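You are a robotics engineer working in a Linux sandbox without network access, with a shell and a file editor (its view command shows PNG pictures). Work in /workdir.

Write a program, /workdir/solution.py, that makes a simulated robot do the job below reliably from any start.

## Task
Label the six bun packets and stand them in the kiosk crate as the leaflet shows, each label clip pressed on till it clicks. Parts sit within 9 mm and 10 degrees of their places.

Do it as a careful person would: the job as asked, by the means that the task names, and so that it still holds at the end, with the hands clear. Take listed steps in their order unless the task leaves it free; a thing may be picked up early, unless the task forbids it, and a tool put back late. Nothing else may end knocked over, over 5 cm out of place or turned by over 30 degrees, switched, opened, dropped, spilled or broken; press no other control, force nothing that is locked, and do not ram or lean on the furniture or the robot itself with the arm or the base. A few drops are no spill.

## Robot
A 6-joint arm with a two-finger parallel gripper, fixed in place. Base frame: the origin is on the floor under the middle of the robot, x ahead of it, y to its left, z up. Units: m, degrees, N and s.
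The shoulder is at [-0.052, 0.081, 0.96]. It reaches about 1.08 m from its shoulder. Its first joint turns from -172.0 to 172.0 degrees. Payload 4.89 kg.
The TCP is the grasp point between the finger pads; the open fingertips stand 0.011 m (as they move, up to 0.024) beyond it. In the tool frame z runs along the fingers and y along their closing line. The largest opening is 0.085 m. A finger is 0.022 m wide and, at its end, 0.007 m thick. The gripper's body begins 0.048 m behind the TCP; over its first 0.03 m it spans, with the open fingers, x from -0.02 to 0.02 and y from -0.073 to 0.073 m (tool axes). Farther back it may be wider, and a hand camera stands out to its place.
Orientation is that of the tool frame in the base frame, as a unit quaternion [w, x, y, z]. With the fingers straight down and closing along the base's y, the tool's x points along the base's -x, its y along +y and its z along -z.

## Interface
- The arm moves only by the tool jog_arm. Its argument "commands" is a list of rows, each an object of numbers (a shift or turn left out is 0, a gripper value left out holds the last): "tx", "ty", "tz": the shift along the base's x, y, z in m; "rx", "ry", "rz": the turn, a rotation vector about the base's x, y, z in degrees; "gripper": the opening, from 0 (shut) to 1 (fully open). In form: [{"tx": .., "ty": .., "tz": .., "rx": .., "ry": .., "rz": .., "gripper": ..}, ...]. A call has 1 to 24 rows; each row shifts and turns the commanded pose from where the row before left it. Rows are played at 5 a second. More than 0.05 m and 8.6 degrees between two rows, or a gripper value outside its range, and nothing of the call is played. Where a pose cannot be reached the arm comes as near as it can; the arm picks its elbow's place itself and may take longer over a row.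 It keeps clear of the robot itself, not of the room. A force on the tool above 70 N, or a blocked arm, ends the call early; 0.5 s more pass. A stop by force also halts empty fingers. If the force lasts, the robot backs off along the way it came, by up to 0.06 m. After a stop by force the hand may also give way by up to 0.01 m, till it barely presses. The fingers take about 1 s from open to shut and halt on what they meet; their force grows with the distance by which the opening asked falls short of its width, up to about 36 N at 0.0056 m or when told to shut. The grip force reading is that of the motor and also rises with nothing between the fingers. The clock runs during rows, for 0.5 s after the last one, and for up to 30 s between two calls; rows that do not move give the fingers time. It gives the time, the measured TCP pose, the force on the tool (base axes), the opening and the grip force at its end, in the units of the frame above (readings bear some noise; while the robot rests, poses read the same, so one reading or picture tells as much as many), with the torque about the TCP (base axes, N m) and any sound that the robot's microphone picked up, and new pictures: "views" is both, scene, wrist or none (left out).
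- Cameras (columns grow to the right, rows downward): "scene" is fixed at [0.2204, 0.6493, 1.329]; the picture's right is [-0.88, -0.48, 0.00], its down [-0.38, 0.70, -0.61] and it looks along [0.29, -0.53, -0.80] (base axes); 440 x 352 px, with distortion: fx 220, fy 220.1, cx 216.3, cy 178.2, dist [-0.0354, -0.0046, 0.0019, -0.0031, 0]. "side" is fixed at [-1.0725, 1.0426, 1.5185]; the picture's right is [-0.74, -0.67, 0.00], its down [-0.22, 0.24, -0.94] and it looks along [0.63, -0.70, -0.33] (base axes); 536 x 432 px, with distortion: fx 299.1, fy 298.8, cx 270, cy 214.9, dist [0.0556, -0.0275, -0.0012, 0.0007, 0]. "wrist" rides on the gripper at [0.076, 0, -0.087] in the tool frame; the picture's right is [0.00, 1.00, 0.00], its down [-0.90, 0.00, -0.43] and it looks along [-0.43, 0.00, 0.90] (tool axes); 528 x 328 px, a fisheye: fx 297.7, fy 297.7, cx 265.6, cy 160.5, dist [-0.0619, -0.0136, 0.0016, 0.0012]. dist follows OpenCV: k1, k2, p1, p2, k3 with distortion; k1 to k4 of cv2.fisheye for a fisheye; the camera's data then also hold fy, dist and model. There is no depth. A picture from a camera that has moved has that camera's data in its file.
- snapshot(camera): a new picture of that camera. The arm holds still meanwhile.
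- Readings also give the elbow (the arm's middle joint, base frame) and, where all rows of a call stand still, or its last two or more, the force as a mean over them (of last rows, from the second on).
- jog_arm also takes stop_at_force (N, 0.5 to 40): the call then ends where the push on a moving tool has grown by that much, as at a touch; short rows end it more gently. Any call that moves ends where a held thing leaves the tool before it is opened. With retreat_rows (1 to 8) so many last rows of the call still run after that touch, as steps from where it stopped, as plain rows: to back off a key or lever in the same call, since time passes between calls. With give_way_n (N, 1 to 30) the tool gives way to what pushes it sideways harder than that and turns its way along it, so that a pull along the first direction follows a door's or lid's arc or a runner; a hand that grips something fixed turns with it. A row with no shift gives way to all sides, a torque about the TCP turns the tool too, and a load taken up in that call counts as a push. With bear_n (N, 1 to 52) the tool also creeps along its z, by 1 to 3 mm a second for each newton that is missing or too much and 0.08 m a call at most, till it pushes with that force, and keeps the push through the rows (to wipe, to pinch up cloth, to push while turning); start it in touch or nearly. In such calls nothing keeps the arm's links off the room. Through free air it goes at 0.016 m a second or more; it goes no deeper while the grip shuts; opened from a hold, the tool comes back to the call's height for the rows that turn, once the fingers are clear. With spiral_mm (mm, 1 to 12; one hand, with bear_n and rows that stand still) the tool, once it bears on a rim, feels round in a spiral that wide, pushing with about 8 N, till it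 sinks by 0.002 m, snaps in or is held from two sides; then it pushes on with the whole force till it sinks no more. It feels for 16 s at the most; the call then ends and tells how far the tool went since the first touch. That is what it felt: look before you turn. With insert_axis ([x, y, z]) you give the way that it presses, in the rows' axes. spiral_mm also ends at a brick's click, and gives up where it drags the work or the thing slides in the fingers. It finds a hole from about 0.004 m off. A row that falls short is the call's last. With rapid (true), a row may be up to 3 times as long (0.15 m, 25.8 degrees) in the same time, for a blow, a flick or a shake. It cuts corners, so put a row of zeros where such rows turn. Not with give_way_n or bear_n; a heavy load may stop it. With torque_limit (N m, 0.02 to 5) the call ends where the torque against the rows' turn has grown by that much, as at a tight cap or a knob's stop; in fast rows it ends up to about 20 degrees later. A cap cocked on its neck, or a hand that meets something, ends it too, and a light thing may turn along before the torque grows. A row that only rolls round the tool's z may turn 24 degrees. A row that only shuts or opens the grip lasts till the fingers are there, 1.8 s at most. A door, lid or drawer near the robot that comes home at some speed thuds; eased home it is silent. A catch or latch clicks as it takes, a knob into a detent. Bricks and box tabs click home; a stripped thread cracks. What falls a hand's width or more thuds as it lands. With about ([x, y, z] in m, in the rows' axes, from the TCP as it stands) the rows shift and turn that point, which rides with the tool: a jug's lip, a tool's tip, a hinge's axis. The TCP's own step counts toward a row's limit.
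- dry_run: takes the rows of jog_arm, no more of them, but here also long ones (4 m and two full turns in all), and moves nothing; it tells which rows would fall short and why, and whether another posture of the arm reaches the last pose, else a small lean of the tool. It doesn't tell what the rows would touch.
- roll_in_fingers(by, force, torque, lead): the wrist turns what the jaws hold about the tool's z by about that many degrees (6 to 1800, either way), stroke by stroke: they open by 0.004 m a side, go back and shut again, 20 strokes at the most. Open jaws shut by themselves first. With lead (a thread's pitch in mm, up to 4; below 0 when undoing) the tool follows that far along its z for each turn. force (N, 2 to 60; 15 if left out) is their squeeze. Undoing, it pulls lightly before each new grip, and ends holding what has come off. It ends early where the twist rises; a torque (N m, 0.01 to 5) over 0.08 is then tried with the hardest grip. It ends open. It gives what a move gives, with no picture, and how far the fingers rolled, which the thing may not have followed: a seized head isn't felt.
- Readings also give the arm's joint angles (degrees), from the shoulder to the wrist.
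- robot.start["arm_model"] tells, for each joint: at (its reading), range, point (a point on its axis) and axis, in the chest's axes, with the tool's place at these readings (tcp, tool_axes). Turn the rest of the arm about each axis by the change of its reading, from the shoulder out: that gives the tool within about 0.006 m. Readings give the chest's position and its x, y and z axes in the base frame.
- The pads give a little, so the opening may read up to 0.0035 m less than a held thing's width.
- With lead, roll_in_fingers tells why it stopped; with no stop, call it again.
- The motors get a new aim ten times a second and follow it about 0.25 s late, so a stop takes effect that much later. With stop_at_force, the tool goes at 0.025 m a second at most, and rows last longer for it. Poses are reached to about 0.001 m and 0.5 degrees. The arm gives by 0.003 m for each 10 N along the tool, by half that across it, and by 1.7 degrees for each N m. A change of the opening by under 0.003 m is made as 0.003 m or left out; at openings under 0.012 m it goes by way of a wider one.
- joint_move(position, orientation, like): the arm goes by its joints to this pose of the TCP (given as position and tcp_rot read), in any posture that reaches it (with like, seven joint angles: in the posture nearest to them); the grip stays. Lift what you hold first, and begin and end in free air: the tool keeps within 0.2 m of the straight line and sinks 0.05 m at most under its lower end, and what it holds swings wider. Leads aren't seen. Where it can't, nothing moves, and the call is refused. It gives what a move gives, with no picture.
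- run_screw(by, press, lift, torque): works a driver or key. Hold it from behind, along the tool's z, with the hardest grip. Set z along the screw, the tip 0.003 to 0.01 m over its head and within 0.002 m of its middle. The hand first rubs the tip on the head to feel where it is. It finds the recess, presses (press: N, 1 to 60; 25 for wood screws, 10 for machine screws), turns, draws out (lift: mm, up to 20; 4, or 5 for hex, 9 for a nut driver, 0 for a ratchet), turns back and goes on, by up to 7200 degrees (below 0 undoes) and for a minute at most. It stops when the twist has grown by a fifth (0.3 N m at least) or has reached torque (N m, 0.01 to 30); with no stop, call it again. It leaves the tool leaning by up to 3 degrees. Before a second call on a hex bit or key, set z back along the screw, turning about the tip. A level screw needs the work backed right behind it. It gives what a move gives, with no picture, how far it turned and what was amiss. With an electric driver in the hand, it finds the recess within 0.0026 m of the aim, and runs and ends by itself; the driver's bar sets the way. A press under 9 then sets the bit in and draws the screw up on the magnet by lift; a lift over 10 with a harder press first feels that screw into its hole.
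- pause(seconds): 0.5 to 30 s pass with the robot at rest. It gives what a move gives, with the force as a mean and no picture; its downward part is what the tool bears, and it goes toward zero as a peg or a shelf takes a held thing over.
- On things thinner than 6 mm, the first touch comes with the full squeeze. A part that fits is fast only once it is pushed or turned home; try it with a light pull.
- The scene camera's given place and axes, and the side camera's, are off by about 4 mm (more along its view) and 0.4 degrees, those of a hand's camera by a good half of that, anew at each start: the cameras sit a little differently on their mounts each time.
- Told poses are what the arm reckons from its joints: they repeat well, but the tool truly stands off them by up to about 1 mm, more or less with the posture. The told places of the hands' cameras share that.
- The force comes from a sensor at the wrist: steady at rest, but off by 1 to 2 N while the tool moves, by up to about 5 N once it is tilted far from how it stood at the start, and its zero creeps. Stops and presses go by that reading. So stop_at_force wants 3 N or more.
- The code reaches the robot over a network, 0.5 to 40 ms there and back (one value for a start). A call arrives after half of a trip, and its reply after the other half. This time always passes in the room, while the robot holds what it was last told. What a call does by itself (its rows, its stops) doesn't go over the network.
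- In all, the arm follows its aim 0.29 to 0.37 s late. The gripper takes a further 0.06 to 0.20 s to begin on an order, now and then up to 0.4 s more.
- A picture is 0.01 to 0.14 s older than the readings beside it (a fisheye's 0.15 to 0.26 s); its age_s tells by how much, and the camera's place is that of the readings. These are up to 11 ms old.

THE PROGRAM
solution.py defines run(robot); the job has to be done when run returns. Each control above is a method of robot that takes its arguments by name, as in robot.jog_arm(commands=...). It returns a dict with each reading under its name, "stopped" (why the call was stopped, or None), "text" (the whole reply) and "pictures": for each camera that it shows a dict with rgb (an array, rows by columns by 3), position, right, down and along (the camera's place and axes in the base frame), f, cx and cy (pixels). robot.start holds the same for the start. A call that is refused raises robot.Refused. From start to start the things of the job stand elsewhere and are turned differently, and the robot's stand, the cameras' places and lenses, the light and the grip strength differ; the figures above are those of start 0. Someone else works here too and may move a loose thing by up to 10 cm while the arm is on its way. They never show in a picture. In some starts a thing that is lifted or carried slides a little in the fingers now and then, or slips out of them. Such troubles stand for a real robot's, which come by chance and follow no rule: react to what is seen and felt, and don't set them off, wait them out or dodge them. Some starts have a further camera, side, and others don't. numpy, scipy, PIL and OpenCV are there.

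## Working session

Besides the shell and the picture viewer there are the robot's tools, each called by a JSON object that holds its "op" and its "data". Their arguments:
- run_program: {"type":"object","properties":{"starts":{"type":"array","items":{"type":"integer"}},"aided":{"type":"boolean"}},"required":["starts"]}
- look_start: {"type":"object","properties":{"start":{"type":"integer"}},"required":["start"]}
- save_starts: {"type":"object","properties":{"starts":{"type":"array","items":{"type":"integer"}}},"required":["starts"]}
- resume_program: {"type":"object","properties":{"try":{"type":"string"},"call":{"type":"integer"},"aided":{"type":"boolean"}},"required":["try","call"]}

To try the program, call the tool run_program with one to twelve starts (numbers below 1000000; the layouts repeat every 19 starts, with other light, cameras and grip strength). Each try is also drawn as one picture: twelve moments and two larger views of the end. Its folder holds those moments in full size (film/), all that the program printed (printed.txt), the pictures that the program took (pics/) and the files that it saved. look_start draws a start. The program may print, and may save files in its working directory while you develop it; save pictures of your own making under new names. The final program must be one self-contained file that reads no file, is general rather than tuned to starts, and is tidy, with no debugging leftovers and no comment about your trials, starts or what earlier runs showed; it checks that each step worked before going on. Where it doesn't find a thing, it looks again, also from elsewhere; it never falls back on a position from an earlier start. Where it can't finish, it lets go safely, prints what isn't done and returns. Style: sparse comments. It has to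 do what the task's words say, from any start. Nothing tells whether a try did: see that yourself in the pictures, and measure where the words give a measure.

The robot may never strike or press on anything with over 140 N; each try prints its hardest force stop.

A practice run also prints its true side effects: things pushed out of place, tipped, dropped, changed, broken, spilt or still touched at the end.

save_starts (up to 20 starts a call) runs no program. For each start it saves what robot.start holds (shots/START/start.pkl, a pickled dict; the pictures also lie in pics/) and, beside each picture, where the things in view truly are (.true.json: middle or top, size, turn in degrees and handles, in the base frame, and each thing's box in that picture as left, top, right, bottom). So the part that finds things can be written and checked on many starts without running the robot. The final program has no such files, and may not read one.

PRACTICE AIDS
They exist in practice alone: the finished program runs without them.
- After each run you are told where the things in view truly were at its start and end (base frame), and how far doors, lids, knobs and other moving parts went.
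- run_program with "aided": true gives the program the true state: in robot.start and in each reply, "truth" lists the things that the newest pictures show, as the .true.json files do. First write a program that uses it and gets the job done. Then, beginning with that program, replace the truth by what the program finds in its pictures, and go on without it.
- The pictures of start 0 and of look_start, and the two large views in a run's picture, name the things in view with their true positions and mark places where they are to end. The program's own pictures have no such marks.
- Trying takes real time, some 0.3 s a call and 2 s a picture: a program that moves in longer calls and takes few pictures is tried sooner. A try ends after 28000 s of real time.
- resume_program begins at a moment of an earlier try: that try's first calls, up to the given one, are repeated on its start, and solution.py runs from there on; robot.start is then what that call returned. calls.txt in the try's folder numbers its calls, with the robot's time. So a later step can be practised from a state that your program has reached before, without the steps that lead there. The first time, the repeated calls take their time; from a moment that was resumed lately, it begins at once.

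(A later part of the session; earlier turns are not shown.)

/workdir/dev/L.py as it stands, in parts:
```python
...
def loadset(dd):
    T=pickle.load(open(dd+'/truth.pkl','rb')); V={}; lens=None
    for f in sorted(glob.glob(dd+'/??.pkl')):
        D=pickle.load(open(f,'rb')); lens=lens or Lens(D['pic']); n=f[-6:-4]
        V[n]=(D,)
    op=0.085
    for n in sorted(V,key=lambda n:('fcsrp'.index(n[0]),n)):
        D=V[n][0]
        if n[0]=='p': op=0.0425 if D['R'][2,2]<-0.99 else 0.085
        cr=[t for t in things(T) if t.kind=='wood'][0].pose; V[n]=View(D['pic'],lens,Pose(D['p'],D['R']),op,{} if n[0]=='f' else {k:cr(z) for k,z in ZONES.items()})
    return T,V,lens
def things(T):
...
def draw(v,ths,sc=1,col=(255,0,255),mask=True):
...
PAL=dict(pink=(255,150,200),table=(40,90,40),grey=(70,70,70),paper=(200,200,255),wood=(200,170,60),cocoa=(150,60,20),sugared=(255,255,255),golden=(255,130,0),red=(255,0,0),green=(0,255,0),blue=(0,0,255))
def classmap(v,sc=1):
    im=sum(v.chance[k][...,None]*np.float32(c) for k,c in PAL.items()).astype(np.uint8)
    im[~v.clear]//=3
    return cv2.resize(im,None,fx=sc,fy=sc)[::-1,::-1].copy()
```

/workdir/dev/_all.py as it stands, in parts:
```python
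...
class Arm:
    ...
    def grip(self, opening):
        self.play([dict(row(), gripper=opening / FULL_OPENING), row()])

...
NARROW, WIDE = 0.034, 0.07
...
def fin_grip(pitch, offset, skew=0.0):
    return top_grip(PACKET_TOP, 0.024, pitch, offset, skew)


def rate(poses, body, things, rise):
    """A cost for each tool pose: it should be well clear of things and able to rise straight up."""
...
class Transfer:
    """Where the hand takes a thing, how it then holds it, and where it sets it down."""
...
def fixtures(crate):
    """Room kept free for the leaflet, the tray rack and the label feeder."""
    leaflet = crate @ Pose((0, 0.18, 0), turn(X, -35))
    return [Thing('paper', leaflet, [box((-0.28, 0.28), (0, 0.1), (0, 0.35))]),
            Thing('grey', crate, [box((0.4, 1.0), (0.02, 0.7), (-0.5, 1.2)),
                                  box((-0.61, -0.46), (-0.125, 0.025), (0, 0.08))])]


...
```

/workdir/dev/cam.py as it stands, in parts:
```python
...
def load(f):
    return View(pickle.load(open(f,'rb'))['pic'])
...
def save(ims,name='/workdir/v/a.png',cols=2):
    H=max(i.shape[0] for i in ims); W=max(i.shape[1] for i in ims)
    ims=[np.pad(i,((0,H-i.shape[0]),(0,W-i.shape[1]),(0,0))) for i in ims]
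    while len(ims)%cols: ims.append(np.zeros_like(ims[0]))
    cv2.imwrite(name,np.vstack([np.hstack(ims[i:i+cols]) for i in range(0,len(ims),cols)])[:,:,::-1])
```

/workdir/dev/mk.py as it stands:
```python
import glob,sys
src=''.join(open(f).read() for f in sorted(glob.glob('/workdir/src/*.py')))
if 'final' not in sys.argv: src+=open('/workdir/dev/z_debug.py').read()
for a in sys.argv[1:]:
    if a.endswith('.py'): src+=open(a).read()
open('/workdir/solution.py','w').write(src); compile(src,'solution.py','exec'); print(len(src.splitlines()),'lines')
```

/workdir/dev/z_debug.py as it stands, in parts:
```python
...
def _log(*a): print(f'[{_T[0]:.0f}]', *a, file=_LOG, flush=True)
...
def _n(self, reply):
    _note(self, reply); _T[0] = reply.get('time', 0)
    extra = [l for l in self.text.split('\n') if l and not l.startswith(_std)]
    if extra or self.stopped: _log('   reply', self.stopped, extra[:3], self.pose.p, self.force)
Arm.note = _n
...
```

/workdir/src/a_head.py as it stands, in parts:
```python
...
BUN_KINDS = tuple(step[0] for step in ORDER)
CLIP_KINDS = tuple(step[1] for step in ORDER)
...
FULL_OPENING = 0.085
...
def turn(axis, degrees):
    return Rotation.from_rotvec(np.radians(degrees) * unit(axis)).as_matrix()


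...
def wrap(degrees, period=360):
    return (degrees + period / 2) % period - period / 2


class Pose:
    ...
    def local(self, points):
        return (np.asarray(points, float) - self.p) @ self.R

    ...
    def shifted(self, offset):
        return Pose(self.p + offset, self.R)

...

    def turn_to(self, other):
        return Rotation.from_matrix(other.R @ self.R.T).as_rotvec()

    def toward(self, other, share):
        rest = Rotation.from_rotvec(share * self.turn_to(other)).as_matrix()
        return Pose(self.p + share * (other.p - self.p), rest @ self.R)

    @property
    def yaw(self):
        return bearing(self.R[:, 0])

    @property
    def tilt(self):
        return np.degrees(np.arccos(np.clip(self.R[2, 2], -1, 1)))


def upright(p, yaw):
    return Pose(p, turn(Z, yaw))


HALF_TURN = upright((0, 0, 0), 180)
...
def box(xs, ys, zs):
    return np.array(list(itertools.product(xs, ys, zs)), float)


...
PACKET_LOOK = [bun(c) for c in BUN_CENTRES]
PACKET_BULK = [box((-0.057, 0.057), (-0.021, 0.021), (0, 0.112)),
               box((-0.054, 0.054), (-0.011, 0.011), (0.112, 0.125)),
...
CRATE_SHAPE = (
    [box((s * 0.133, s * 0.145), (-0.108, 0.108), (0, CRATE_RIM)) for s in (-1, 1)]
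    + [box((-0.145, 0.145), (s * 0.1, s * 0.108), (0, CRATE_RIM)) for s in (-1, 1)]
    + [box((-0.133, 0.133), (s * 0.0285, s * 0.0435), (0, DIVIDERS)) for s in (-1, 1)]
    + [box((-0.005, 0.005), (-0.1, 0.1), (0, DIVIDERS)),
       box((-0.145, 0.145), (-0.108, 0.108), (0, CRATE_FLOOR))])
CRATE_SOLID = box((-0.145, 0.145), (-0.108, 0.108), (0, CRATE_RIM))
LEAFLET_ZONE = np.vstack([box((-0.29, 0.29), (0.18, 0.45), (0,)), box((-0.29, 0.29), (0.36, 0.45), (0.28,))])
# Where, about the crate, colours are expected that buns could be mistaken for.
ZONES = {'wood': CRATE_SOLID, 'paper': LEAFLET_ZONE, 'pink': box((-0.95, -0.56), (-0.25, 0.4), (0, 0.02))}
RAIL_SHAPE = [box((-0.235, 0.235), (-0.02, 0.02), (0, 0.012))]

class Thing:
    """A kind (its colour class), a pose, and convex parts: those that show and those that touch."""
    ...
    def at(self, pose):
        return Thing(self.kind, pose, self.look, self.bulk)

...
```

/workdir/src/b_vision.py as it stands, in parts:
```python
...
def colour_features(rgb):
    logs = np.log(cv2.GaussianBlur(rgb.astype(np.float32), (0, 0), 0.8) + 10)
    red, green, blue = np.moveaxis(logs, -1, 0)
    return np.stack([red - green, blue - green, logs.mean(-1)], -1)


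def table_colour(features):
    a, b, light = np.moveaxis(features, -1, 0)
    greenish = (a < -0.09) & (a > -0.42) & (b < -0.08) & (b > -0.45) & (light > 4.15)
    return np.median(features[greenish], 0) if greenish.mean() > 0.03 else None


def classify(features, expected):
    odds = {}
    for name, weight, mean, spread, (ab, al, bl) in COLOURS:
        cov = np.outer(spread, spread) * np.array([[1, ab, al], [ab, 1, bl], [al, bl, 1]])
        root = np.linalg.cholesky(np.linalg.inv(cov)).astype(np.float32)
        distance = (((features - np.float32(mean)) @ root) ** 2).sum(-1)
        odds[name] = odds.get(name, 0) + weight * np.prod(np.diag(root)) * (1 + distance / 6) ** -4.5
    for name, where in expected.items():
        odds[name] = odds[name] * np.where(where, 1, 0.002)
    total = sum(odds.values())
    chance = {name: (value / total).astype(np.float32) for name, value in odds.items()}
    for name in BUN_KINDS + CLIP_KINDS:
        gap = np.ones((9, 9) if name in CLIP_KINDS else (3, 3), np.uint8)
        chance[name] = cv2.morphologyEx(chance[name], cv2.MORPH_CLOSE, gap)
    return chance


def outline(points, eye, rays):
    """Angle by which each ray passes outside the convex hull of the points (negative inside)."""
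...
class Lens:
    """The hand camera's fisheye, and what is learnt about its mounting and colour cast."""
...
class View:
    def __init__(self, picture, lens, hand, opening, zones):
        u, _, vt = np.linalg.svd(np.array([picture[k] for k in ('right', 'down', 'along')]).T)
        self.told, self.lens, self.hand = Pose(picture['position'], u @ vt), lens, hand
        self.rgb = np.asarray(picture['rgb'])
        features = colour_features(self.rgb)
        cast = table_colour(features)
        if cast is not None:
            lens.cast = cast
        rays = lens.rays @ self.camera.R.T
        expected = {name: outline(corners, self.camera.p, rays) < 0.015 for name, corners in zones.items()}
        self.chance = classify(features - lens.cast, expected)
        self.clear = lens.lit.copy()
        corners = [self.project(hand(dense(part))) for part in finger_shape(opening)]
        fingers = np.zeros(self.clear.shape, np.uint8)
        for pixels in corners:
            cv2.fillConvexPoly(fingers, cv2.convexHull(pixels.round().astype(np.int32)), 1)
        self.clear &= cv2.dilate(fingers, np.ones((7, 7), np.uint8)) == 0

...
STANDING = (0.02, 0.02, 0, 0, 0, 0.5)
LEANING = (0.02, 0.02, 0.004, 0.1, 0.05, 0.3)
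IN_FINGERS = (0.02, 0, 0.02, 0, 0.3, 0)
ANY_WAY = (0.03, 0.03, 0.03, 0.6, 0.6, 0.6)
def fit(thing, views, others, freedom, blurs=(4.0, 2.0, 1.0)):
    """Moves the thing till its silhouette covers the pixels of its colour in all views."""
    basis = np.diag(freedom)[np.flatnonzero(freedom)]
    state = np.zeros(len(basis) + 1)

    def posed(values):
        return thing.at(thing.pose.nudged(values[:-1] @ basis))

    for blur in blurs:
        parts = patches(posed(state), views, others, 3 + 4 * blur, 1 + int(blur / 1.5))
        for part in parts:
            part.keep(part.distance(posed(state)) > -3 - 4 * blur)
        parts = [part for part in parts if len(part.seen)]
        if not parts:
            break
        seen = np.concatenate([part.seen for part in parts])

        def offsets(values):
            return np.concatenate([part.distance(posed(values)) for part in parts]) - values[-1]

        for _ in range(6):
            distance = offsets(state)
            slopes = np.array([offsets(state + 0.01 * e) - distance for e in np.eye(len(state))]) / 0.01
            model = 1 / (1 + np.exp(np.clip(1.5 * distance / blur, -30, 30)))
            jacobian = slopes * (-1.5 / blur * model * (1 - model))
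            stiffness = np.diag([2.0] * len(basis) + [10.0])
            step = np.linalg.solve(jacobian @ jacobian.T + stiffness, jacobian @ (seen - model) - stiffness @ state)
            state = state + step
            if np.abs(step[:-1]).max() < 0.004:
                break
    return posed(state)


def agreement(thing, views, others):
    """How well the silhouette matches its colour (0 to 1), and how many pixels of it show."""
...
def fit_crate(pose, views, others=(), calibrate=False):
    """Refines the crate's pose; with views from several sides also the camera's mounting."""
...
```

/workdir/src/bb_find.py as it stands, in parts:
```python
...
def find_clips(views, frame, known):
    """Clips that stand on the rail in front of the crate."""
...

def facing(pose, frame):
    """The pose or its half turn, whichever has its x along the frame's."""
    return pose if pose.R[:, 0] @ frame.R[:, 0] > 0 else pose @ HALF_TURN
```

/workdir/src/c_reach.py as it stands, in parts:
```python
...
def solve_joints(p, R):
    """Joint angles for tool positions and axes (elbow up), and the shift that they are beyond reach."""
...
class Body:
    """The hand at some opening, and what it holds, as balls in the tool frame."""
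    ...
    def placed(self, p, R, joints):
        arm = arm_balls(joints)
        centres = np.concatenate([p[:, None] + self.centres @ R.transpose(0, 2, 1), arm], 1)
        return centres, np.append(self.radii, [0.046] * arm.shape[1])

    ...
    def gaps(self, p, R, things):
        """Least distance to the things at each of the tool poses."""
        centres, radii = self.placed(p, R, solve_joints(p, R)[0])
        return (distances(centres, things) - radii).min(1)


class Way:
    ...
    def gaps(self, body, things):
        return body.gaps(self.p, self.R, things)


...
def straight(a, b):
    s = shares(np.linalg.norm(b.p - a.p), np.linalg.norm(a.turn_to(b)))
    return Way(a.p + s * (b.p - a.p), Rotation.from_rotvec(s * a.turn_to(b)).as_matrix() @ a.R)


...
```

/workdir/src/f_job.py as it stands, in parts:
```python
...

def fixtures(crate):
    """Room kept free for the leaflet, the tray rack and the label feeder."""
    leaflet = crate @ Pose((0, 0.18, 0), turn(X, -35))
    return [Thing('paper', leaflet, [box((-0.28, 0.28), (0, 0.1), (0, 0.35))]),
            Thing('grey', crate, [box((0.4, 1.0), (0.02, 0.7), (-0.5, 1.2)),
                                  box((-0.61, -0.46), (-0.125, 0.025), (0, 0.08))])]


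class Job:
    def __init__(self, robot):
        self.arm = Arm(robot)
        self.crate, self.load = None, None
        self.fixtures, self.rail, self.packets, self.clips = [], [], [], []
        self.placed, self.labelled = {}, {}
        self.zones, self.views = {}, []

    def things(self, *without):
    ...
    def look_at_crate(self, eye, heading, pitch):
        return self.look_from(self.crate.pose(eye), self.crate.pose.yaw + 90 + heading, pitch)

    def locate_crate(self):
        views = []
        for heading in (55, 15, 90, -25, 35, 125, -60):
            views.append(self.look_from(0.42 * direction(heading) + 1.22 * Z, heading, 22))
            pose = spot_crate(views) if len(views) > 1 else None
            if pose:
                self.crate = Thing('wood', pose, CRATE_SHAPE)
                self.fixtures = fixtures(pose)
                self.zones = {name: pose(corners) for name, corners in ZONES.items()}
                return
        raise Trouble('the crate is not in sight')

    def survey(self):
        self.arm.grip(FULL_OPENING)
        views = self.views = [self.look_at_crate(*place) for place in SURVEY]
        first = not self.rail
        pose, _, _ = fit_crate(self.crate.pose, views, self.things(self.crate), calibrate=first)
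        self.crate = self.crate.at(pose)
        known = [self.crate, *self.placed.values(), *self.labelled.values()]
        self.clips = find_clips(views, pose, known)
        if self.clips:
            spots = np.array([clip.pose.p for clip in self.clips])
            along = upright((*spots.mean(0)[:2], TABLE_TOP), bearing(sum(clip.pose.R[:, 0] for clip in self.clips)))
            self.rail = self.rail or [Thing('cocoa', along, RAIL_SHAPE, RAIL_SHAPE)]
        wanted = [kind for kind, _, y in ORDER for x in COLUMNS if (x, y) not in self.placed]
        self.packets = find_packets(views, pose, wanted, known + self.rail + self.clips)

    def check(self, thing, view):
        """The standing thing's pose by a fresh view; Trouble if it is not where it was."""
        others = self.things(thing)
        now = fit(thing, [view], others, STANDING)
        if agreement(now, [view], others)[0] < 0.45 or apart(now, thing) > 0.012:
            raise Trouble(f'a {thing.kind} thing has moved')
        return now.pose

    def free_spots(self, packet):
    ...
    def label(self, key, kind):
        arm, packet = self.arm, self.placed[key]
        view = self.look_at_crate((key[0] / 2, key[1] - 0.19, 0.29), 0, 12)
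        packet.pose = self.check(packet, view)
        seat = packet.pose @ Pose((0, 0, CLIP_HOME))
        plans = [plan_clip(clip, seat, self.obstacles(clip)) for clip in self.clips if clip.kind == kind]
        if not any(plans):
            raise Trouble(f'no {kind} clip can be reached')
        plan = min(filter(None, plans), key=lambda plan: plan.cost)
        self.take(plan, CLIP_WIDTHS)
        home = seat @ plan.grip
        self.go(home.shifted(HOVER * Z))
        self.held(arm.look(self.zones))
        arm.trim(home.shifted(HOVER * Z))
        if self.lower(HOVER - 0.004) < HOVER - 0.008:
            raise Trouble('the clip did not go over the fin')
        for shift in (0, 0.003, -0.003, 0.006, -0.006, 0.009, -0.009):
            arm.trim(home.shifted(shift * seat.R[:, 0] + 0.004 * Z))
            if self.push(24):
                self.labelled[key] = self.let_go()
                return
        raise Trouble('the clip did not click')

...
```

View /workdir/runs/010_start14/film.png

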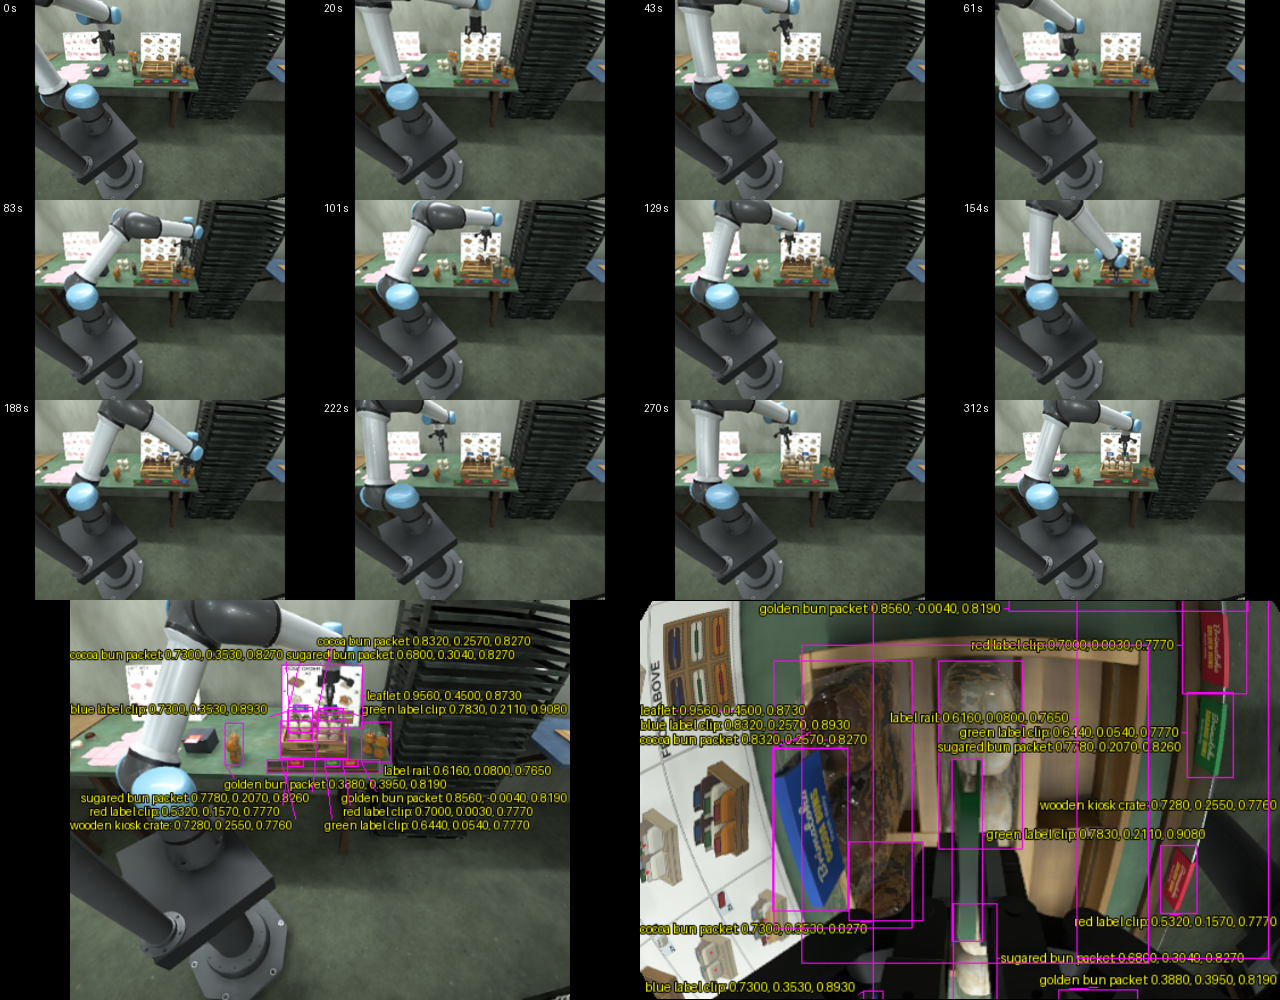

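```bash
cd /workdir/dev && cat >> L.py <<'EOF'
def loadview(d,n,lens=None):
    D=pickle.load(open(f'{d}/v{n:03d}.pkl','rb')); lens=lens or Lens(D['pic']); lens.mount=Pose(*D['mount']); lens.cast=D['cast']
    v=View(D['pic'],lens,Pose(D['p'],D['R']),D['opening'],D['zones'])
    def mk(t):
        if t[3]=='rail': return Thing(t[0],Pose(t[1],t[2]),RAIL_SHAPE,RAIL_SHAPE)
        return Thing(t[0],Pose(t[1],t[2]),CRATE_SHAPE if t[0]=='wood' else None)
    v.things=[mk(t) for t in D['things']]; v.load=mk(D['load']) if D['load'] else None; v.truth=D['truth']
    return v
def truepose(v,t):
    c=t.pose([0,0,0.079 if t.kind in BUN_KINDS else -0.015])
    ts=[q for q in v.truth or [] if q['name'].startswith(t.kind) and ('packet' in q['name'] or 'clip' in q['name'])]
    if not ts: return None
    q=min(ts,key=lambda q:np.linalg.norm(q['centre']-c))
    yaw=t.pose.yaw+wrap(q['yaw']-t.pose.yaw,180)
    return upright(np.array(q['centre'])-[0,0,0.079 if t.kind in BUN_KINDS else -0.015],yaw)
EOF
cat > t19.py <<'EOF'
from L import *
v=loadview('/workdir/runs/010_start14',9); th=v.things; cr=th[0]; fx=fixtures(cr.pose)
p=[t for t in th if t.kind=='golden' and t.pose.p[1]>0.5][0]; others=[t for t in th if t is not p]+fx
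g=fin_grip(0,0)
for st in (p.pose,p.pose@HALF_TURN):
    print(rate([st@g],Body(NARROW),others+[p],0.06),np.degrees(solve_joints((st@g).p,(st@g).R)[0]))
    pl=Transfer(p,st@g,g,cr.pose@Pose((0.069,-0.072,0.008)),NARROW,0)
    up=straight(pl.pick,pl.pick.shifted(0.195*Z)); print(up.possible,up.gaps(Body(0.005,pl.load),others).round(3), up.drawn_in)
EOF
python3 t19.py
```

```text
[2.0149] [ 34.4195  59.5262  35.5166  95.0428  90.     -75.7439]
True [-0.027 -0.032 -0.026 -0.021 -0.017 -0.011 -0.007 -0.001  0.002  0.008  0.015  0.023  0.033  0.044  0.054  0.064  0.075  0.086] 0.02950052568781114
[2.0149] [ 34.4195  59.5262  35.5166  95.0428  90.     104.2561]
True [-0.027 -0.032 -0.026 -0.021 -0.017 -0.011 -0.007 -0.001  0.002  0.008  0.015  0.023  0.033  0.044  0.054  0.064  0.075  0.086] 0.02950052568781114
```

```bash
cd /workdir/dev && cat > t20.py <<'EOF'
from L import *
for i in range(10):
    T,V,lens=loadset(f'/workdir/runs/009_start{i}'); th=things(T); cr=[t for t in th if t.kind=='wood'][0]
    vs=[V[n] for n in ('c0','c1','c2','s0','s1','r0')]
    pose,_,_=fit_crate(cr.pose,vs,calibrate=True)
    lf=[t for t in T if t['name']=='leaflet']
    for v in vs: v.chance['paper']=cv2.morphologyEx(v.chance['paper'],cv2.MORPH_CLOSE,np.ones((15,15),np.uint8))
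    face=np.array([(x,y,z) for x in (-0.21,0.21) for y,z in ((0,0),(0.187,0.266))])
    f=fit(Thing('paper',pose@Pose((0,0.205,0)),[face]),vs,th,(0.05,0.02,0,0,0,0.1),(10,5,2))
    print(i,[(cr.pose.local(t['centre']).round(3),t.get('size'),t.get('yaw',0)-cr.pose.yaw,t.get('tilt')) for t in lf],'fit',cr.pose.local(f.pose.p).round(3),round(f.pose.yaw-cr.pose.yaw,1),agreement(f,vs,th))
    if i in(0,4): 
        ims=locals().get('ims',[])+[draw(V[n],[f],1.2) for n in ('s0','s1')]
save(ims)
EOF
python3 t20.py
```

```text
0 [(array([-0.006,  0.325,  0.133]), [0.42, 0.193, 0.265], np.float64(-1.0000000000450058), 0)] fit [-0.005  0.233  0.   ] -1.0 (np.float64(0.6368711594019685), 70655)
1 [(array([-0.063,  0.316,  0.133]), [0.42, 0.193, 0.265], np.float64(3.9999999999549942), 0)] fit [-0.056  0.225 -0.   ] 3.8 (np.float64(0.6747653312679825), 76724)
2 [(array([0.022, 0.316, 0.133]), [0.42, 0.193, 0.265], np.float64(0.9999999999549942), 0)] fit [0.025 0.226 0.   ] 1.1 (np.float64(0.6739445009614412), 75001)
3 [(array([-0.07 ,  0.25 ,  0.133]), [0.42, 0.193, 0.265], np.float64(-1.0000000000450058), 0)] fit [-0.058  0.207 -0.   ] 10.2 (np.float64(0.2952070701724997), 89467)
4 [(array([-0.036,  0.323,  0.133]), [0.42, 0.193, 0.265], np.float64(0.9999999999549942), 0)] fit [-0.033  0.231  0.   ] 1.1 (np.float64(0.660925454697736), 79116)
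5 [(array([-0.043,  0.299,  0.133]), [0.42, 0.193, 0.265], np.float64(-1.0), 0)] fit [-0.043  0.207 -0.   ] -0.6 (np.float64(0.6978740200579695), 81952)
6 [(array([0.02 , 0.322, 0.133]), [0.42, 0.193, 0.265], np.float64(3.9999999999549942), 0)] fit [ 0.028  0.232 -0.   ] 3.7 (np.float64(0.5910581213528495), 71500)
7 [(array([0.   , 0.32 , 0.133]), [0.42, 0.193, 0.265], np.float64(-4.5005776883044746e-11), 0)] fit [0.002 0.23  0.   ] 0.1 (np.float64(0.6740418599008182), 88988)
8 [(array([-0.045,  0.327,  0.133]), [0.42, 0.193, 0.265], np.float64(2.9999999999549942), 0)] fit [-0.039  0.235 -0.   ] 2.5 (np.float64(0.6676542560274147), 77515)
9 [(array([0.083, 0.301, 0.133]), [0.42, 0.193, 0.265], np.float64(-4.5005776883044746e-11), 0)] fit [ 0.085  0.209 -0.   ] 0.4 (np.float64(0.6006276866203338), 103077)
```

View /workdir/v/a.png

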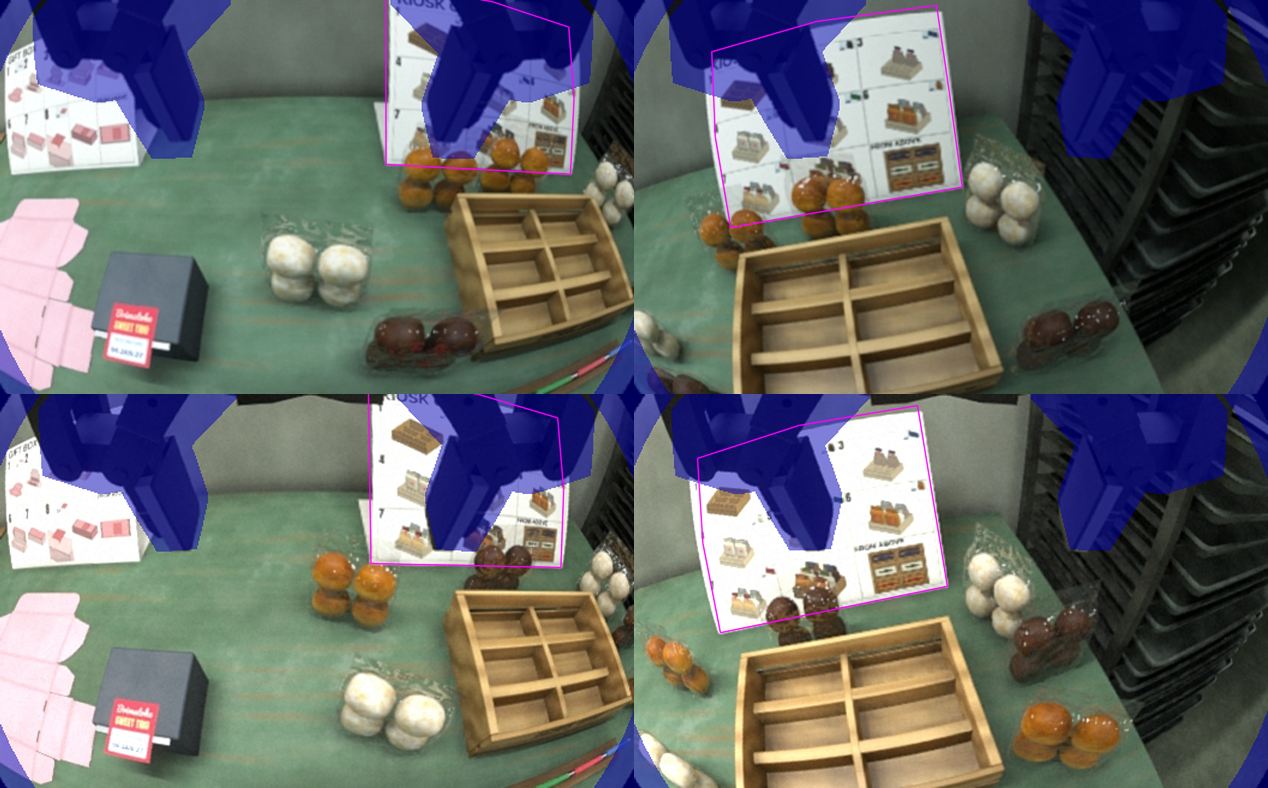

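```bash
cd /workdir && python3 - <<'EOF'
s=open('src/a_head.py').read()
s=s.replace(s[s.index("LEAFLET_ZONE ="):s.index("RAIL_SHAPE =")],'''LEAFLET_FACE = np.vstack([box((-0.21, 0.21), (0,), (0,)), box((-0.21, 0.21), (0.187,), (0.266,))])
''')
open('src/a_head.py','w').write(s)

s=open('src/b_vision.py').read()
old=s[s.index("        features = colour_features(self.rgb)"):s.index("        self.clear = lens.lit.copy()")]
s=s.replace(old,'''        features = colour_features(self.rgb)
        cast = table_colour(features)
        if cast is not None:
            lens.cast = cast
        self.features = features - lens.cast
        self.expect(zones)
''')
s=s.replace('''    @property
    def camera(self):''','''    def expect(self, zones):
        """Sorts the pixels into colours; the zones tell where alone some of these can be."""
        rays = self.lens.rays @ self.camera.R.T
        expected = {name: outline(corners, self.camera.p, rays) < 0.015 for name, corners in zones.items()}
        self.chance = classify(self.features, expected)

    @property
    def camera(self):''')
s=s.replace('''    for name in BUN_KINDS + CLIP_KINDS:
        gap = np.ones((9, 9) if name in CLIP_KINDS else (3, 3), np.uint8)
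        chance[name] = cv2.morphologyEx(chance[name], cv2.MORPH_CLOSE, gap)
''','''    for names, gap in ((BUN_KINDS, 3), (CLIP_KINDS, 9), (('paper',), 15)):
        for name in names:
            chance[name] = cv2.morphologyEx(chance[name], cv2.MORPH_CLOSE, np.ones((gap, gap), np.uint8))
''')
s=s.replace("state = np.zeros(len(basis) + 1)","state = np.zeros(len(basis))").replace("values[:-1] @ basis","values @ basis").replace(" for part in parts]) - values[-1]"," for part in parts])")
s=s.replace("""            stiffness = np.diag([2.0] * len(basis) + [10.0])
            step = np.linalg.solve(jacobian @ jacobian.T + stiffness, jacobian @ (seen - model) - stiffness @ state)
""","""            step = np.linalg.solve(jacobian @ jacobian.T + 2 * np.eye(len(state)), jacobian @ (seen - model) - 2 * state)
""").replace("np.abs(step[:-1]).max()","np.abs(step).max()")
s=s.replace("IN_FINGERS = (0.02, 0, 0.02, 0, 0.3, 0)","IN_FINGERS = (0.02, 0, 0, 0, 0, 0)")
open('src/b_vision.py','w').write(s)

s=open('src/bb_find.py').read()
s=s.replace('''def facing(pose''','''def find_leaflet(views, frame, known):
    tries = [fit(Thing('paper', frame @ Pose((0, y, 0)), [LEAFLET_FACE]), views, known, (0.05, 0.02, 0, 0, 0, 0.1), (12, 6, 3))
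             for y in (0.16, 0.21, 0.26)]
    return max(tries, key=lambda leaflet: agreement(leaflet, views, known)[0])


def colour_zones(crate, leaflet):
    """Where colours are expected that buns could be mistaken for."""
    behind = crate(box((-0.35, 0.35), (0.12, 0.45), (0, 0.27)))
    return {'wood': crate(CRATE_SOLID), 'pink': crate(box((-0.95, -0.56), (-0.25, 0.4), (0, 0.02))),
            'paper': leaflet.pose(np.vstack([LEAFLET_FACE, LEAFLET_FACE * (1, 1, 0)])) if leaflet else behind}


def facing(pose''')
open('src/bb_find.py','w').write(s)

s=open('src/f_job.py').read()
old=s[s.index("def fixtures"):s.index("class Job")]
s=s.replace(old,'''def fixtures(crate):
    """Room kept free for the tray rack and the label feeder."""
    return Thing('grey', crate, [box((0.4, 1.0), (0.02, 0.7), (-0.5, 1.2)),
                                 box((-0.61, -0.46), (-0.125, 0.025), (0, 0.08))])


def leaflet_bulk(pose):
    return Thing('paper', pose @ Pose(R=turn(X, -35)), [box((-0.215, 0.215), (0, 0.2), (0, 0.335))])


''')
s=s.replace('''                self.fixtures = fixtures(pose)
                self.zones = {name: pose(corners) for name, corners in ZONES.items()}
''','''                self.fixtures = [fixtures(pose), leaflet_bulk(pose @ Pose((0, 0.15, 0)))]
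                self.zones = colour_zones(pose, None)
''')
s=s.replace('''        self.clips = find_clips(''','''        self.leaflet = find_leaflet(views, pose, known)
        self.fixtures[1], self.zones = leaflet_bulk(self.leaflet.pose), colour_zones(pose, self.leaflet)
        for view in views:
            view.expect(self.zones)
        self.clips = find_clips(''')
s=s.replace('''        packet.pose = self.check(packet, view)
''','''        packet.pose = packet.pose @ Pose(packet.pose.local(self.check(packet, view).p) * X)
''')
open('src/f_job.py','w').write(s)
s=open('dev/L.py').read()
s=s.replace("{k:cr(z) for k,z in ZONES.items()}","colour_zones(cr,None)")
open('dev/L.py','w').write(s)
EOF
cat > dev/t21.py <<'EOF'
from L import *
import sys,re
for d in sys.argv[1:]:
    L=open(d+'/log.txt').read().split('\n'); n=0
    for l in L:
        m=re.search(r'   view (\d+)',l)
        if m: n=int(m.group(1))
        m=re.search(r'\] check (\w+)@\[(.*?)\]',l)
        if m:
            v=loadview(d,n); p=np.array(m.group(2).split(),float); t=min(v.things,key=lambda t:np.linalg.norm(t.pose.p-p)); o=[x for x in v.things if x is not t]
            f=fit(t,[v],o,STANDING); tp=truepose(v,t)
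            if tp: print(n,'check',t.kind,'prior',(tp.local(t.pose.p)*1000).round(1)[:2],round(t.pose.yaw-tp.yaw,1),'fit',(tp.local(f.pose.p)*1000).round(1)[:2],round(wrap(f.pose.yaw-tp.yaw),1),'eye',tp.local(v.camera.p).round(2),np.round(agreement(f,[v],o),2))
        if re.search(r'\] held',l):
            v=loadview(d,n); t=v.load.at(v.hand@v.load.pose); f=fit(t,[v],[],IN_FINGERS); tp=truepose(v,t)
            if tp: print(n,'held ',t.kind,'prior',(tp.local(t.pose.p)*1000).round(1),'fit',(tp.local(f.pose.p)*1000).round(1)[:1],'eye',tp.local(v.camera.p).round(2),np.round(agreement(f,[v],[]),2))
EOF
cd dev; python3 t21.py ../runs/010_start14
```

```text
9 check golden prior [-1.1  0.4] -0.8 fit [1.8 0.3] -1.8 eye [0.08 0.01 0.29] [   0.88 5750.  ]
10 held  golden prior [-2.1 -0.1  0. ] fit [-0.7] eye [-0.08 -0.    0.25] [   0.9 6068. ]
11 check cocoa prior [-0.5  0.1] -0.1 fit [0.2 0.1] -0.4 eye [-0.08  0.    0.29] [   0.82 5765.  ]
12 held  cocoa prior [ 0.3  0.1 -0.1] fit [1.4] eye [-0.08 -0.    0.24] [   0.67 6069.  ]
13 check cocoa prior [-0.1 -0.8] 0.3 fit [-0.2 -0.1] -0.2 eye [-0.08 -0.    0.29] [   0.87 5741.  ]
14 held  cocoa prior [0.3 0.3 0.1] fit [-0.4] eye [-0.08 -0.    0.25] [   0.71 6227.  ]
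15 check cocoa prior [-0.5 -0.3] -0.2 fit [-0.2  1.9] 1.5 eye [-0.03 -0.19  0.28] [   0.55 5284.  ]
16 check blue prior [0.6 0.2] 0.3 fit [-1.3 -0. ] 0.8 eye [0.08 0.   0.14] [  0.99 984.  ]
17 held  blue prior [-1.5  0.1 -0.1] fit [-1.7] eye [0.07 0.   0.09] [   0.9 1321. ]
18 check cocoa prior [-0.1  0.4] -0.0 fit [-0.2 -0.2] -1.6 eye [ 0.04 -0.19  0.28] [   0.57 5323.  ]
19 check blue prior [0.9 0.7] 0.4 fit [-1.   0.4] 0.6 eye [0.08 0.   0.14] [  1. 967.]
20 held  blue prior [-1.6  0.  -0.3] fit [-2.2] eye [0.07 0.   0.09] [   0.89 1330.  ]
21 check sugared prior [0.6 1.3] -2.2 fit [1.1 0.5] -1.2 eye [-0.08  0.    0.29] [   0.93 5737.  ]
22 held  sugared prior [ 0.8  0.3 -0.1] fit [-4.1] eye [-0.08 -0.    0.25] [   0.62 6547.  ]
23 check sugared prior [-0.8  0.8] -2.5 fit [-0.4  0.7] -1.3 eye [-0.1   0.    0.28] [   0.94 6141.  ]
24 held  sugared prior [0.1 0.2 0.5] fit [-1.6] eye [-0.1  -0.    0.23] [   0.66 7843.  ]
25 check sugared prior [2.2 0.3] 0.1 fit [0.4 8.8] -0.1 eye [-0.03 -0.19  0.28] [   0.63 5003.  ]
26 check green prior [-0.4  0.9] 0.5 fit [-1.4  0.9] 0.7 eye [0.08 0.   0.14] [  0.99 987.  ]
27 held  green prior [-2.4 -0.2 -0.2] fit [-1.8] eye [0.07 0.   0.09] [   0.4 1374. ]
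```

```bash
cd /workdir/dev && cat > sv.py <<'EOF'
from L import *
import sys
d='/workdir/runs/'+sys.argv[1]; sc=float(sys.argv[2]); ims=[]
plain='p' in sys.argv[3:]
for n in sys.argv[3:]:
    if n=='p': continue
    v=loadview(d,int(n)); th=[t for t in v.things if t.kind!='wood' and t.look is not RAIL_SHAPE]+([v.load.at(v.hand@v.load.pose)] if v.load else [])
    ims+=[draw(v,th,sc,mask=False)]+([] if plain else [classmap(v,sc)])
save(ims,cols=2 if sc>=1 else 3)
EOF
python3 sv.py 010_start14 1.2 15 22 25 27
```

```text
(no output)
```

View /workdir/v/a.png

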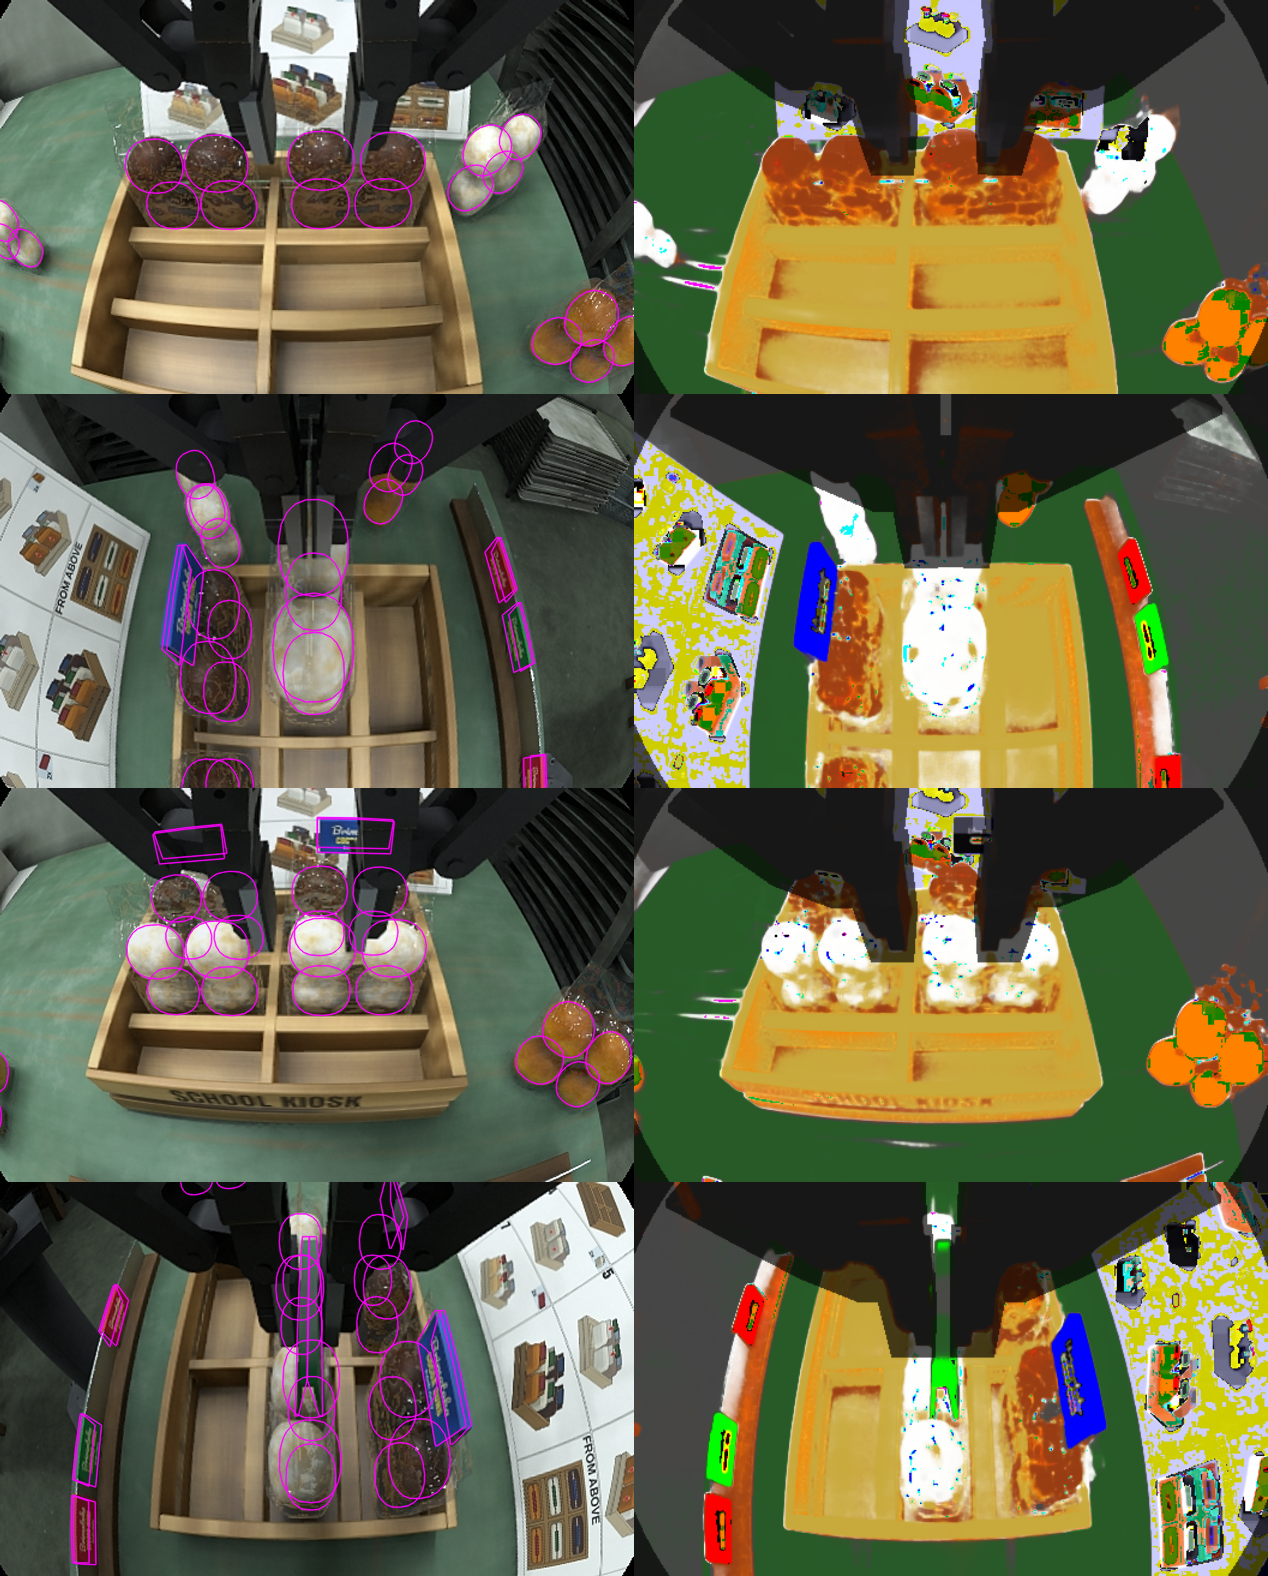

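```bash
cd /workdir && python3 - <<'EOF'
s=open('src/f_job.py').read()
s=s.replace('''        others = self.things(thing)
        now = fit(thing, [view], others, STANDING)
''','''        others = self.things(thing)
        if thing in self.placed.values():
            others.append(Thing(thing.kind, thing.pose, LOWER_BUNS))
            thing = Thing(thing.kind, thing.pose, UPPER_BUNS)
        now = fit(thing, [view], others, STANDING)
''')
s=s.replace('''        view = self.look_at_crate((key[0] / 2, key[1] - 0.19, 0.29), 0, 12)
''','''        arm.grip(FULL_OPENING)
        view = self.look_at_crate((key[0], key[1] - 0.19, 0.28), 0, 20)
''')
open('src/f_job.py','w').write(s)
s=open('src/a_head.py').read()
s=s.replace("PACKET_BULK = [","LOWER_BUNS, UPPER_BUNS = PACKET_LOOK[0::2], PACKET_LOOK[1::2]\nPACKET_BULK = [")
open('src/a_head.py','w').write(s)
s=open('dev/L.py').read()
s=s.replace("for k,c in PAL.items()).astype(np.uint8)","for k,c in PAL.items()).clip(0,255).astype(np.uint8)")
open('dev/L.py','w').write(s)
s=open('dev/z_debug.py').read()
s=s.replace("if extra or self.stopped: _log('   reply', self.stopped, extra[:3], self.pose.p, self.force)","extra = [l for l in extra if 'as much as was asked' not in l]\n    if extra: _log('   reply', extra[:3], self.pose.p, self.force)")
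open('dev/z_debug.py','w').write(s)
EOF
python3 dev/mk.py
```

```text
1230 lines
```

{"op": "run_program", "data": {"starts": [0,7,17], "aided": true}}

```text
start 0: the program ran to its end; ended at 54 s after 34 calls; force stops 0; side effects: kiosk golden is still touched; picture: runs/011_start0/film.png
truly, at the start (base frame, m): golden bun packet middle [0.824, 0.507, 0.819], turned 133.0 degrees; golden bun packet middle [0.95, 0.419, 0.819], turned -61.0 degrees; sugared bun packet middle [1.078, 0.216, 0.819], turned -99.0 degrees; sugared bun packet middle [0.596, 0.526, 0.819], turned -54.0 degrees; cocoa bun packet middle [0.607, 0.385, 0.819], turned 129.0 degrees; cocoa bun packet middle [0.931, 0.066, 0.819], turned -51.0 degrees; red label clip middle [0.729, 0.153, 0.777], turned -41.0 degrees; red label clip middle [0.558, 0.303, 0.777], turned -41.0 degrees; green label clip middle [0.5, 0.353, 0.777], turned -41.0 degrees; green label clip middle [0.672, 0.203, 0.777], turned -41.0 degrees; blue label clip middle [0.615, 0.253, 0.777], turned -41.0 degrees; blue label clip middle [0.787, 0.103, 0.777], turned -41.0 degrees; red sticker middle [0.387, 0.6, 0.815], turned -45.0 degrees; label feeder middle [0.421, 0.634, 0.777], turned -45.0 degrees; gift box right front ear middle [0.189, 0.683, 0.741], turned to -0.0 degrees (shut 90.0, open 0.0); gift box right inner wall middle [0.293, 0.69, 0.741], turned to 0.0 degrees (shut 90.0, open 0.0)
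truly, at the end (base frame, m): golden bun packet middle [0.822, 0.505, 0.819], turned 140.0 degrees; golden bun packet middle [0.95, 0.419, 0.819], turned -61.0 degrees; sugared bun packet middle [1.078, 0.216, 0.819], turned -99.0 degrees; sugared bun packet middle [0.596, 0.526, 0.819], turned -54.0 degrees; cocoa bun packet middle [0.607, 0.385, 0.819], turned 129.0 degrees; cocoa bun packet middle [0.931, 0.066, 0.819], turned -51.0 degrees; red label clip middle [0.729, 0.153, 0.777], turned -41.0 degrees; red label clip middle [0.558, 0.303, 0.777], turned -41.0 degrees; green label clip middle [0.5, 0.353, 0.777], turned -41.0 degrees; green label clip middle [0.672, 0.203, 0.777], turned -41.0 degrees; blue label clip middle [0.615, 0.253, 0.777], turned -41.0 degrees; blue label clip middle [0.787, 0.103, 0.777], turned -41.0 degrees; leaflet middle [1.059, 0.524, 0.873], turned -46.0 degrees; wooden kiosk crate middle [0.834, 0.29, 0.776], turned -45.0 degrees; label rail middle [0.643, 0.228, 0.765], turned -41.0 degrees; label feeder middle [0.421, 0.634, 0.777], turned -45.0 degrees
truly, parts that move: gift box right front ear turns from 90 (shut) to 0 (open) degrees: -0 at the start, -0 to -0 on the way, -0 at the end; gift box right inner wall turns from 90 (shut) to 0 (open) degrees: 0 at the start, 0 to 0 on the way, 0 at the end
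Not done: no clear way

start 7: the program ran to its end; ended at 565 s after 315 calls; force stops 0; side effects: none; picture: runs/011_start7/film.png
truly, at the start (base frame, m): golden bun packet middle [0.735, 0.56, 0.819], turned 89.0 degrees; golden bun packet middle [0.946, 0.021, 0.819], turned 25.0 degrees; sugared bun packet middle [1.021, 0.166, 0.819], turned -100.0 degrees; sugared bun packet middle [0.655, 0.404, 0.819], turned 72.0 degrees; cocoa bun packet middle [0.586, 0.504, 0.819], turned -173.0 degrees; cocoa bun packet middle [1.116, 0.247, 0.819], turned 125.0 degrees; red label clip middle [0.785, 0.112, 0.777], turned -41.0 degrees; red label clip middle [0.613, 0.262, 0.777], turned -41.0 degrees; green label clip middle [0.556, 0.312, 0.777], turned -41.0 degrees; green label clip middle [0.728, 0.162, 0.777], turned -41.0 degrees; blue label clip middle [0.67, 0.212, 0.777], turned -41.0 degrees; blue label clip middle [0.842, 0.062, 0.777], turned -41.0 degrees; red sticker middle [0.387, 0.6, 0.815], turned -45.0 degrees; label feeder middle [0.421, 0.634, 0.777], turned -45.0 degrees; gift box right inner wall middle [0.293, 0.69, 0.741], turned to 0.0 degrees (shut 90.0, open 0.0); gift box right wall top middle [0.271, 0.711, 0.741], turned to 0.0 degrees (shut 90.0, open 0.0)
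truly, at the end (base frame, m): golden bun packet middle [0.735, 0.288, 0.827], turned -45.0 degrees; golden bun packet middle [0.834, 0.189, 0.827], turned -45.0 degrees; sugared bun packet middle [0.785, 0.341, 0.827], turned -45.0 degrees; sugared bun packet middle [0.884, 0.242, 0.827], turned -45.0 degrees; cocoa bun packet middle [0.934, 0.293, 0.827], turned 135.0 degrees; cocoa bun packet middle [0.838, 0.391, 0.827], turned 135.0 degrees; red label clip middle [0.735, 0.288, 0.893], turned -45.0 degrees; red label clip middle [0.834, 0.189, 0.893], turned -45.0 degrees; green label clip middle [0.884, 0.242, 0.893], turned -45.0 degrees; green label clip middle [0.785, 0.341, 0.893], turned -45.0 degrees; blue label clip middle [0.934, 0.293, 0.893], turned -45.0 degrees; blue label clip middle [0.838, 0.391, 0.893], turned -45.0 degrees; wooden kiosk crate middle [0.834, 0.29, 0.776], turned -45.0 degrees; label rail middle [0.699, 0.187, 0.765], turned -41.0 degrees
truly, parts that move: gift box right inner wall turns from 90 (shut) to 0 (open) degrees: 0 at the start, 0 to 0 on the way, 0 at the end; gift box right wall top turns from 90 (shut) to 0 (open) degrees: 0 at the start, 0 to 0 on the way, 0 at the end; gift box right lid wing turns from 90 (shut) to 0 (open) degrees: 0 at the start, 0 to 0 on the way, 0 at the end

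start 17: the program ran to its end; ended at 593 s after 319 calls; force stops 0; side effects: none; picture: runs/011_start17/film.png
truly, at the start (base frame, m): golden bun packet middle [0.754, 0.475, 0.819], turned 101.0 degrees; golden bun packet middle [0.983, 0.004, 0.819], turned 154.0 degrees; sugared bun packet middle [1.008, 0.35, 0.819], turned 115.0 degrees; sugared bun packet middle [0.717, 0.592, 0.819], turned 32.0 degrees; cocoa bun packet middle [0.586, 0.521, 0.819], turned 5.0 degrees; cocoa bun packet middle [1.097, 0.101, 0.819], turned 152.0 degrees; red label clip middle [0.794, 0.032, 0.777], turned -45.0 degrees; red label clip middle [0.633, 0.193, 0.777], turned -45.0 degrees; green label clip middle [0.579, 0.247, 0.777], turned -45.0 degrees; green label clip middle [0.74, 0.086, 0.777], turned -45.0 degrees; blue label clip middle [0.687, 0.14, 0.777], turned -45.0 degrees; blue label clip middle [0.848, -0.021, 0.777], turned -45.0 degrees; red sticker middle [0.423, 0.564, 0.815], turned -45.0 degrees; label rail middle [0.714, 0.113, 0.765], turned -45.0 degrees; label feeder middle [0.457, 0.598, 0.777], turned -45.0 degrees
truly, at the end (base frame, m): golden bun packet middle [0.866, 0.152, 0.827], turned -45.0 degrees; golden bun packet middle [0.77, 0.25, 0.827], turned 135.0 degrees; sugared bun packet middle [0.819, 0.302, 0.827], turned -45.0 degrees; sugared bun packet middle [0.916, 0.202, 0.827], turned -45.0 degrees; cocoa bun packet middle [0.969, 0.254, 0.827], turned -45.0 degrees; cocoa bun packet middle [0.871, 0.352, 0.827], turned 135.0 degrees; red label clip middle [0.77, 0.25, 0.893], turned -45.0 degrees; red label clip middle [0.866, 0.152, 0.893], turned -45.0 degrees; green label clip middle [0.819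, 0.302, 0.893], turned -45.0 degrees; green label clip middle [0.916, 0.202, 0.893], turned -45.0 degrees; blue label clip middle [0.969, 0.254, 0.893], turned -45.0 degrees; blue label clip middle [0.871, 0.352, 0.893], turned -45.0 degrees; wooden kiosk crate middle [0.87, 0.255, 0.776], turned -45.0 degrees; label rail middle [0.713, 0.113, 0.765], turned -45.0 degrees
truly, parts that move: gift box right inner wall turns from 90 (shut) to 0 (open) degrees: 0 at the start, 0 to 0 on the way, 0 at the end; gift box right wall top turns from 90 (shut) to 0 (open) degrees: 0 at the start, 0 to 0 on the way, 0 at the end; gift box right back ear turns from 90 (shut) to 0 (open) degrees: 0 at the start, 0 to 0 on the way, 0 at the end
```

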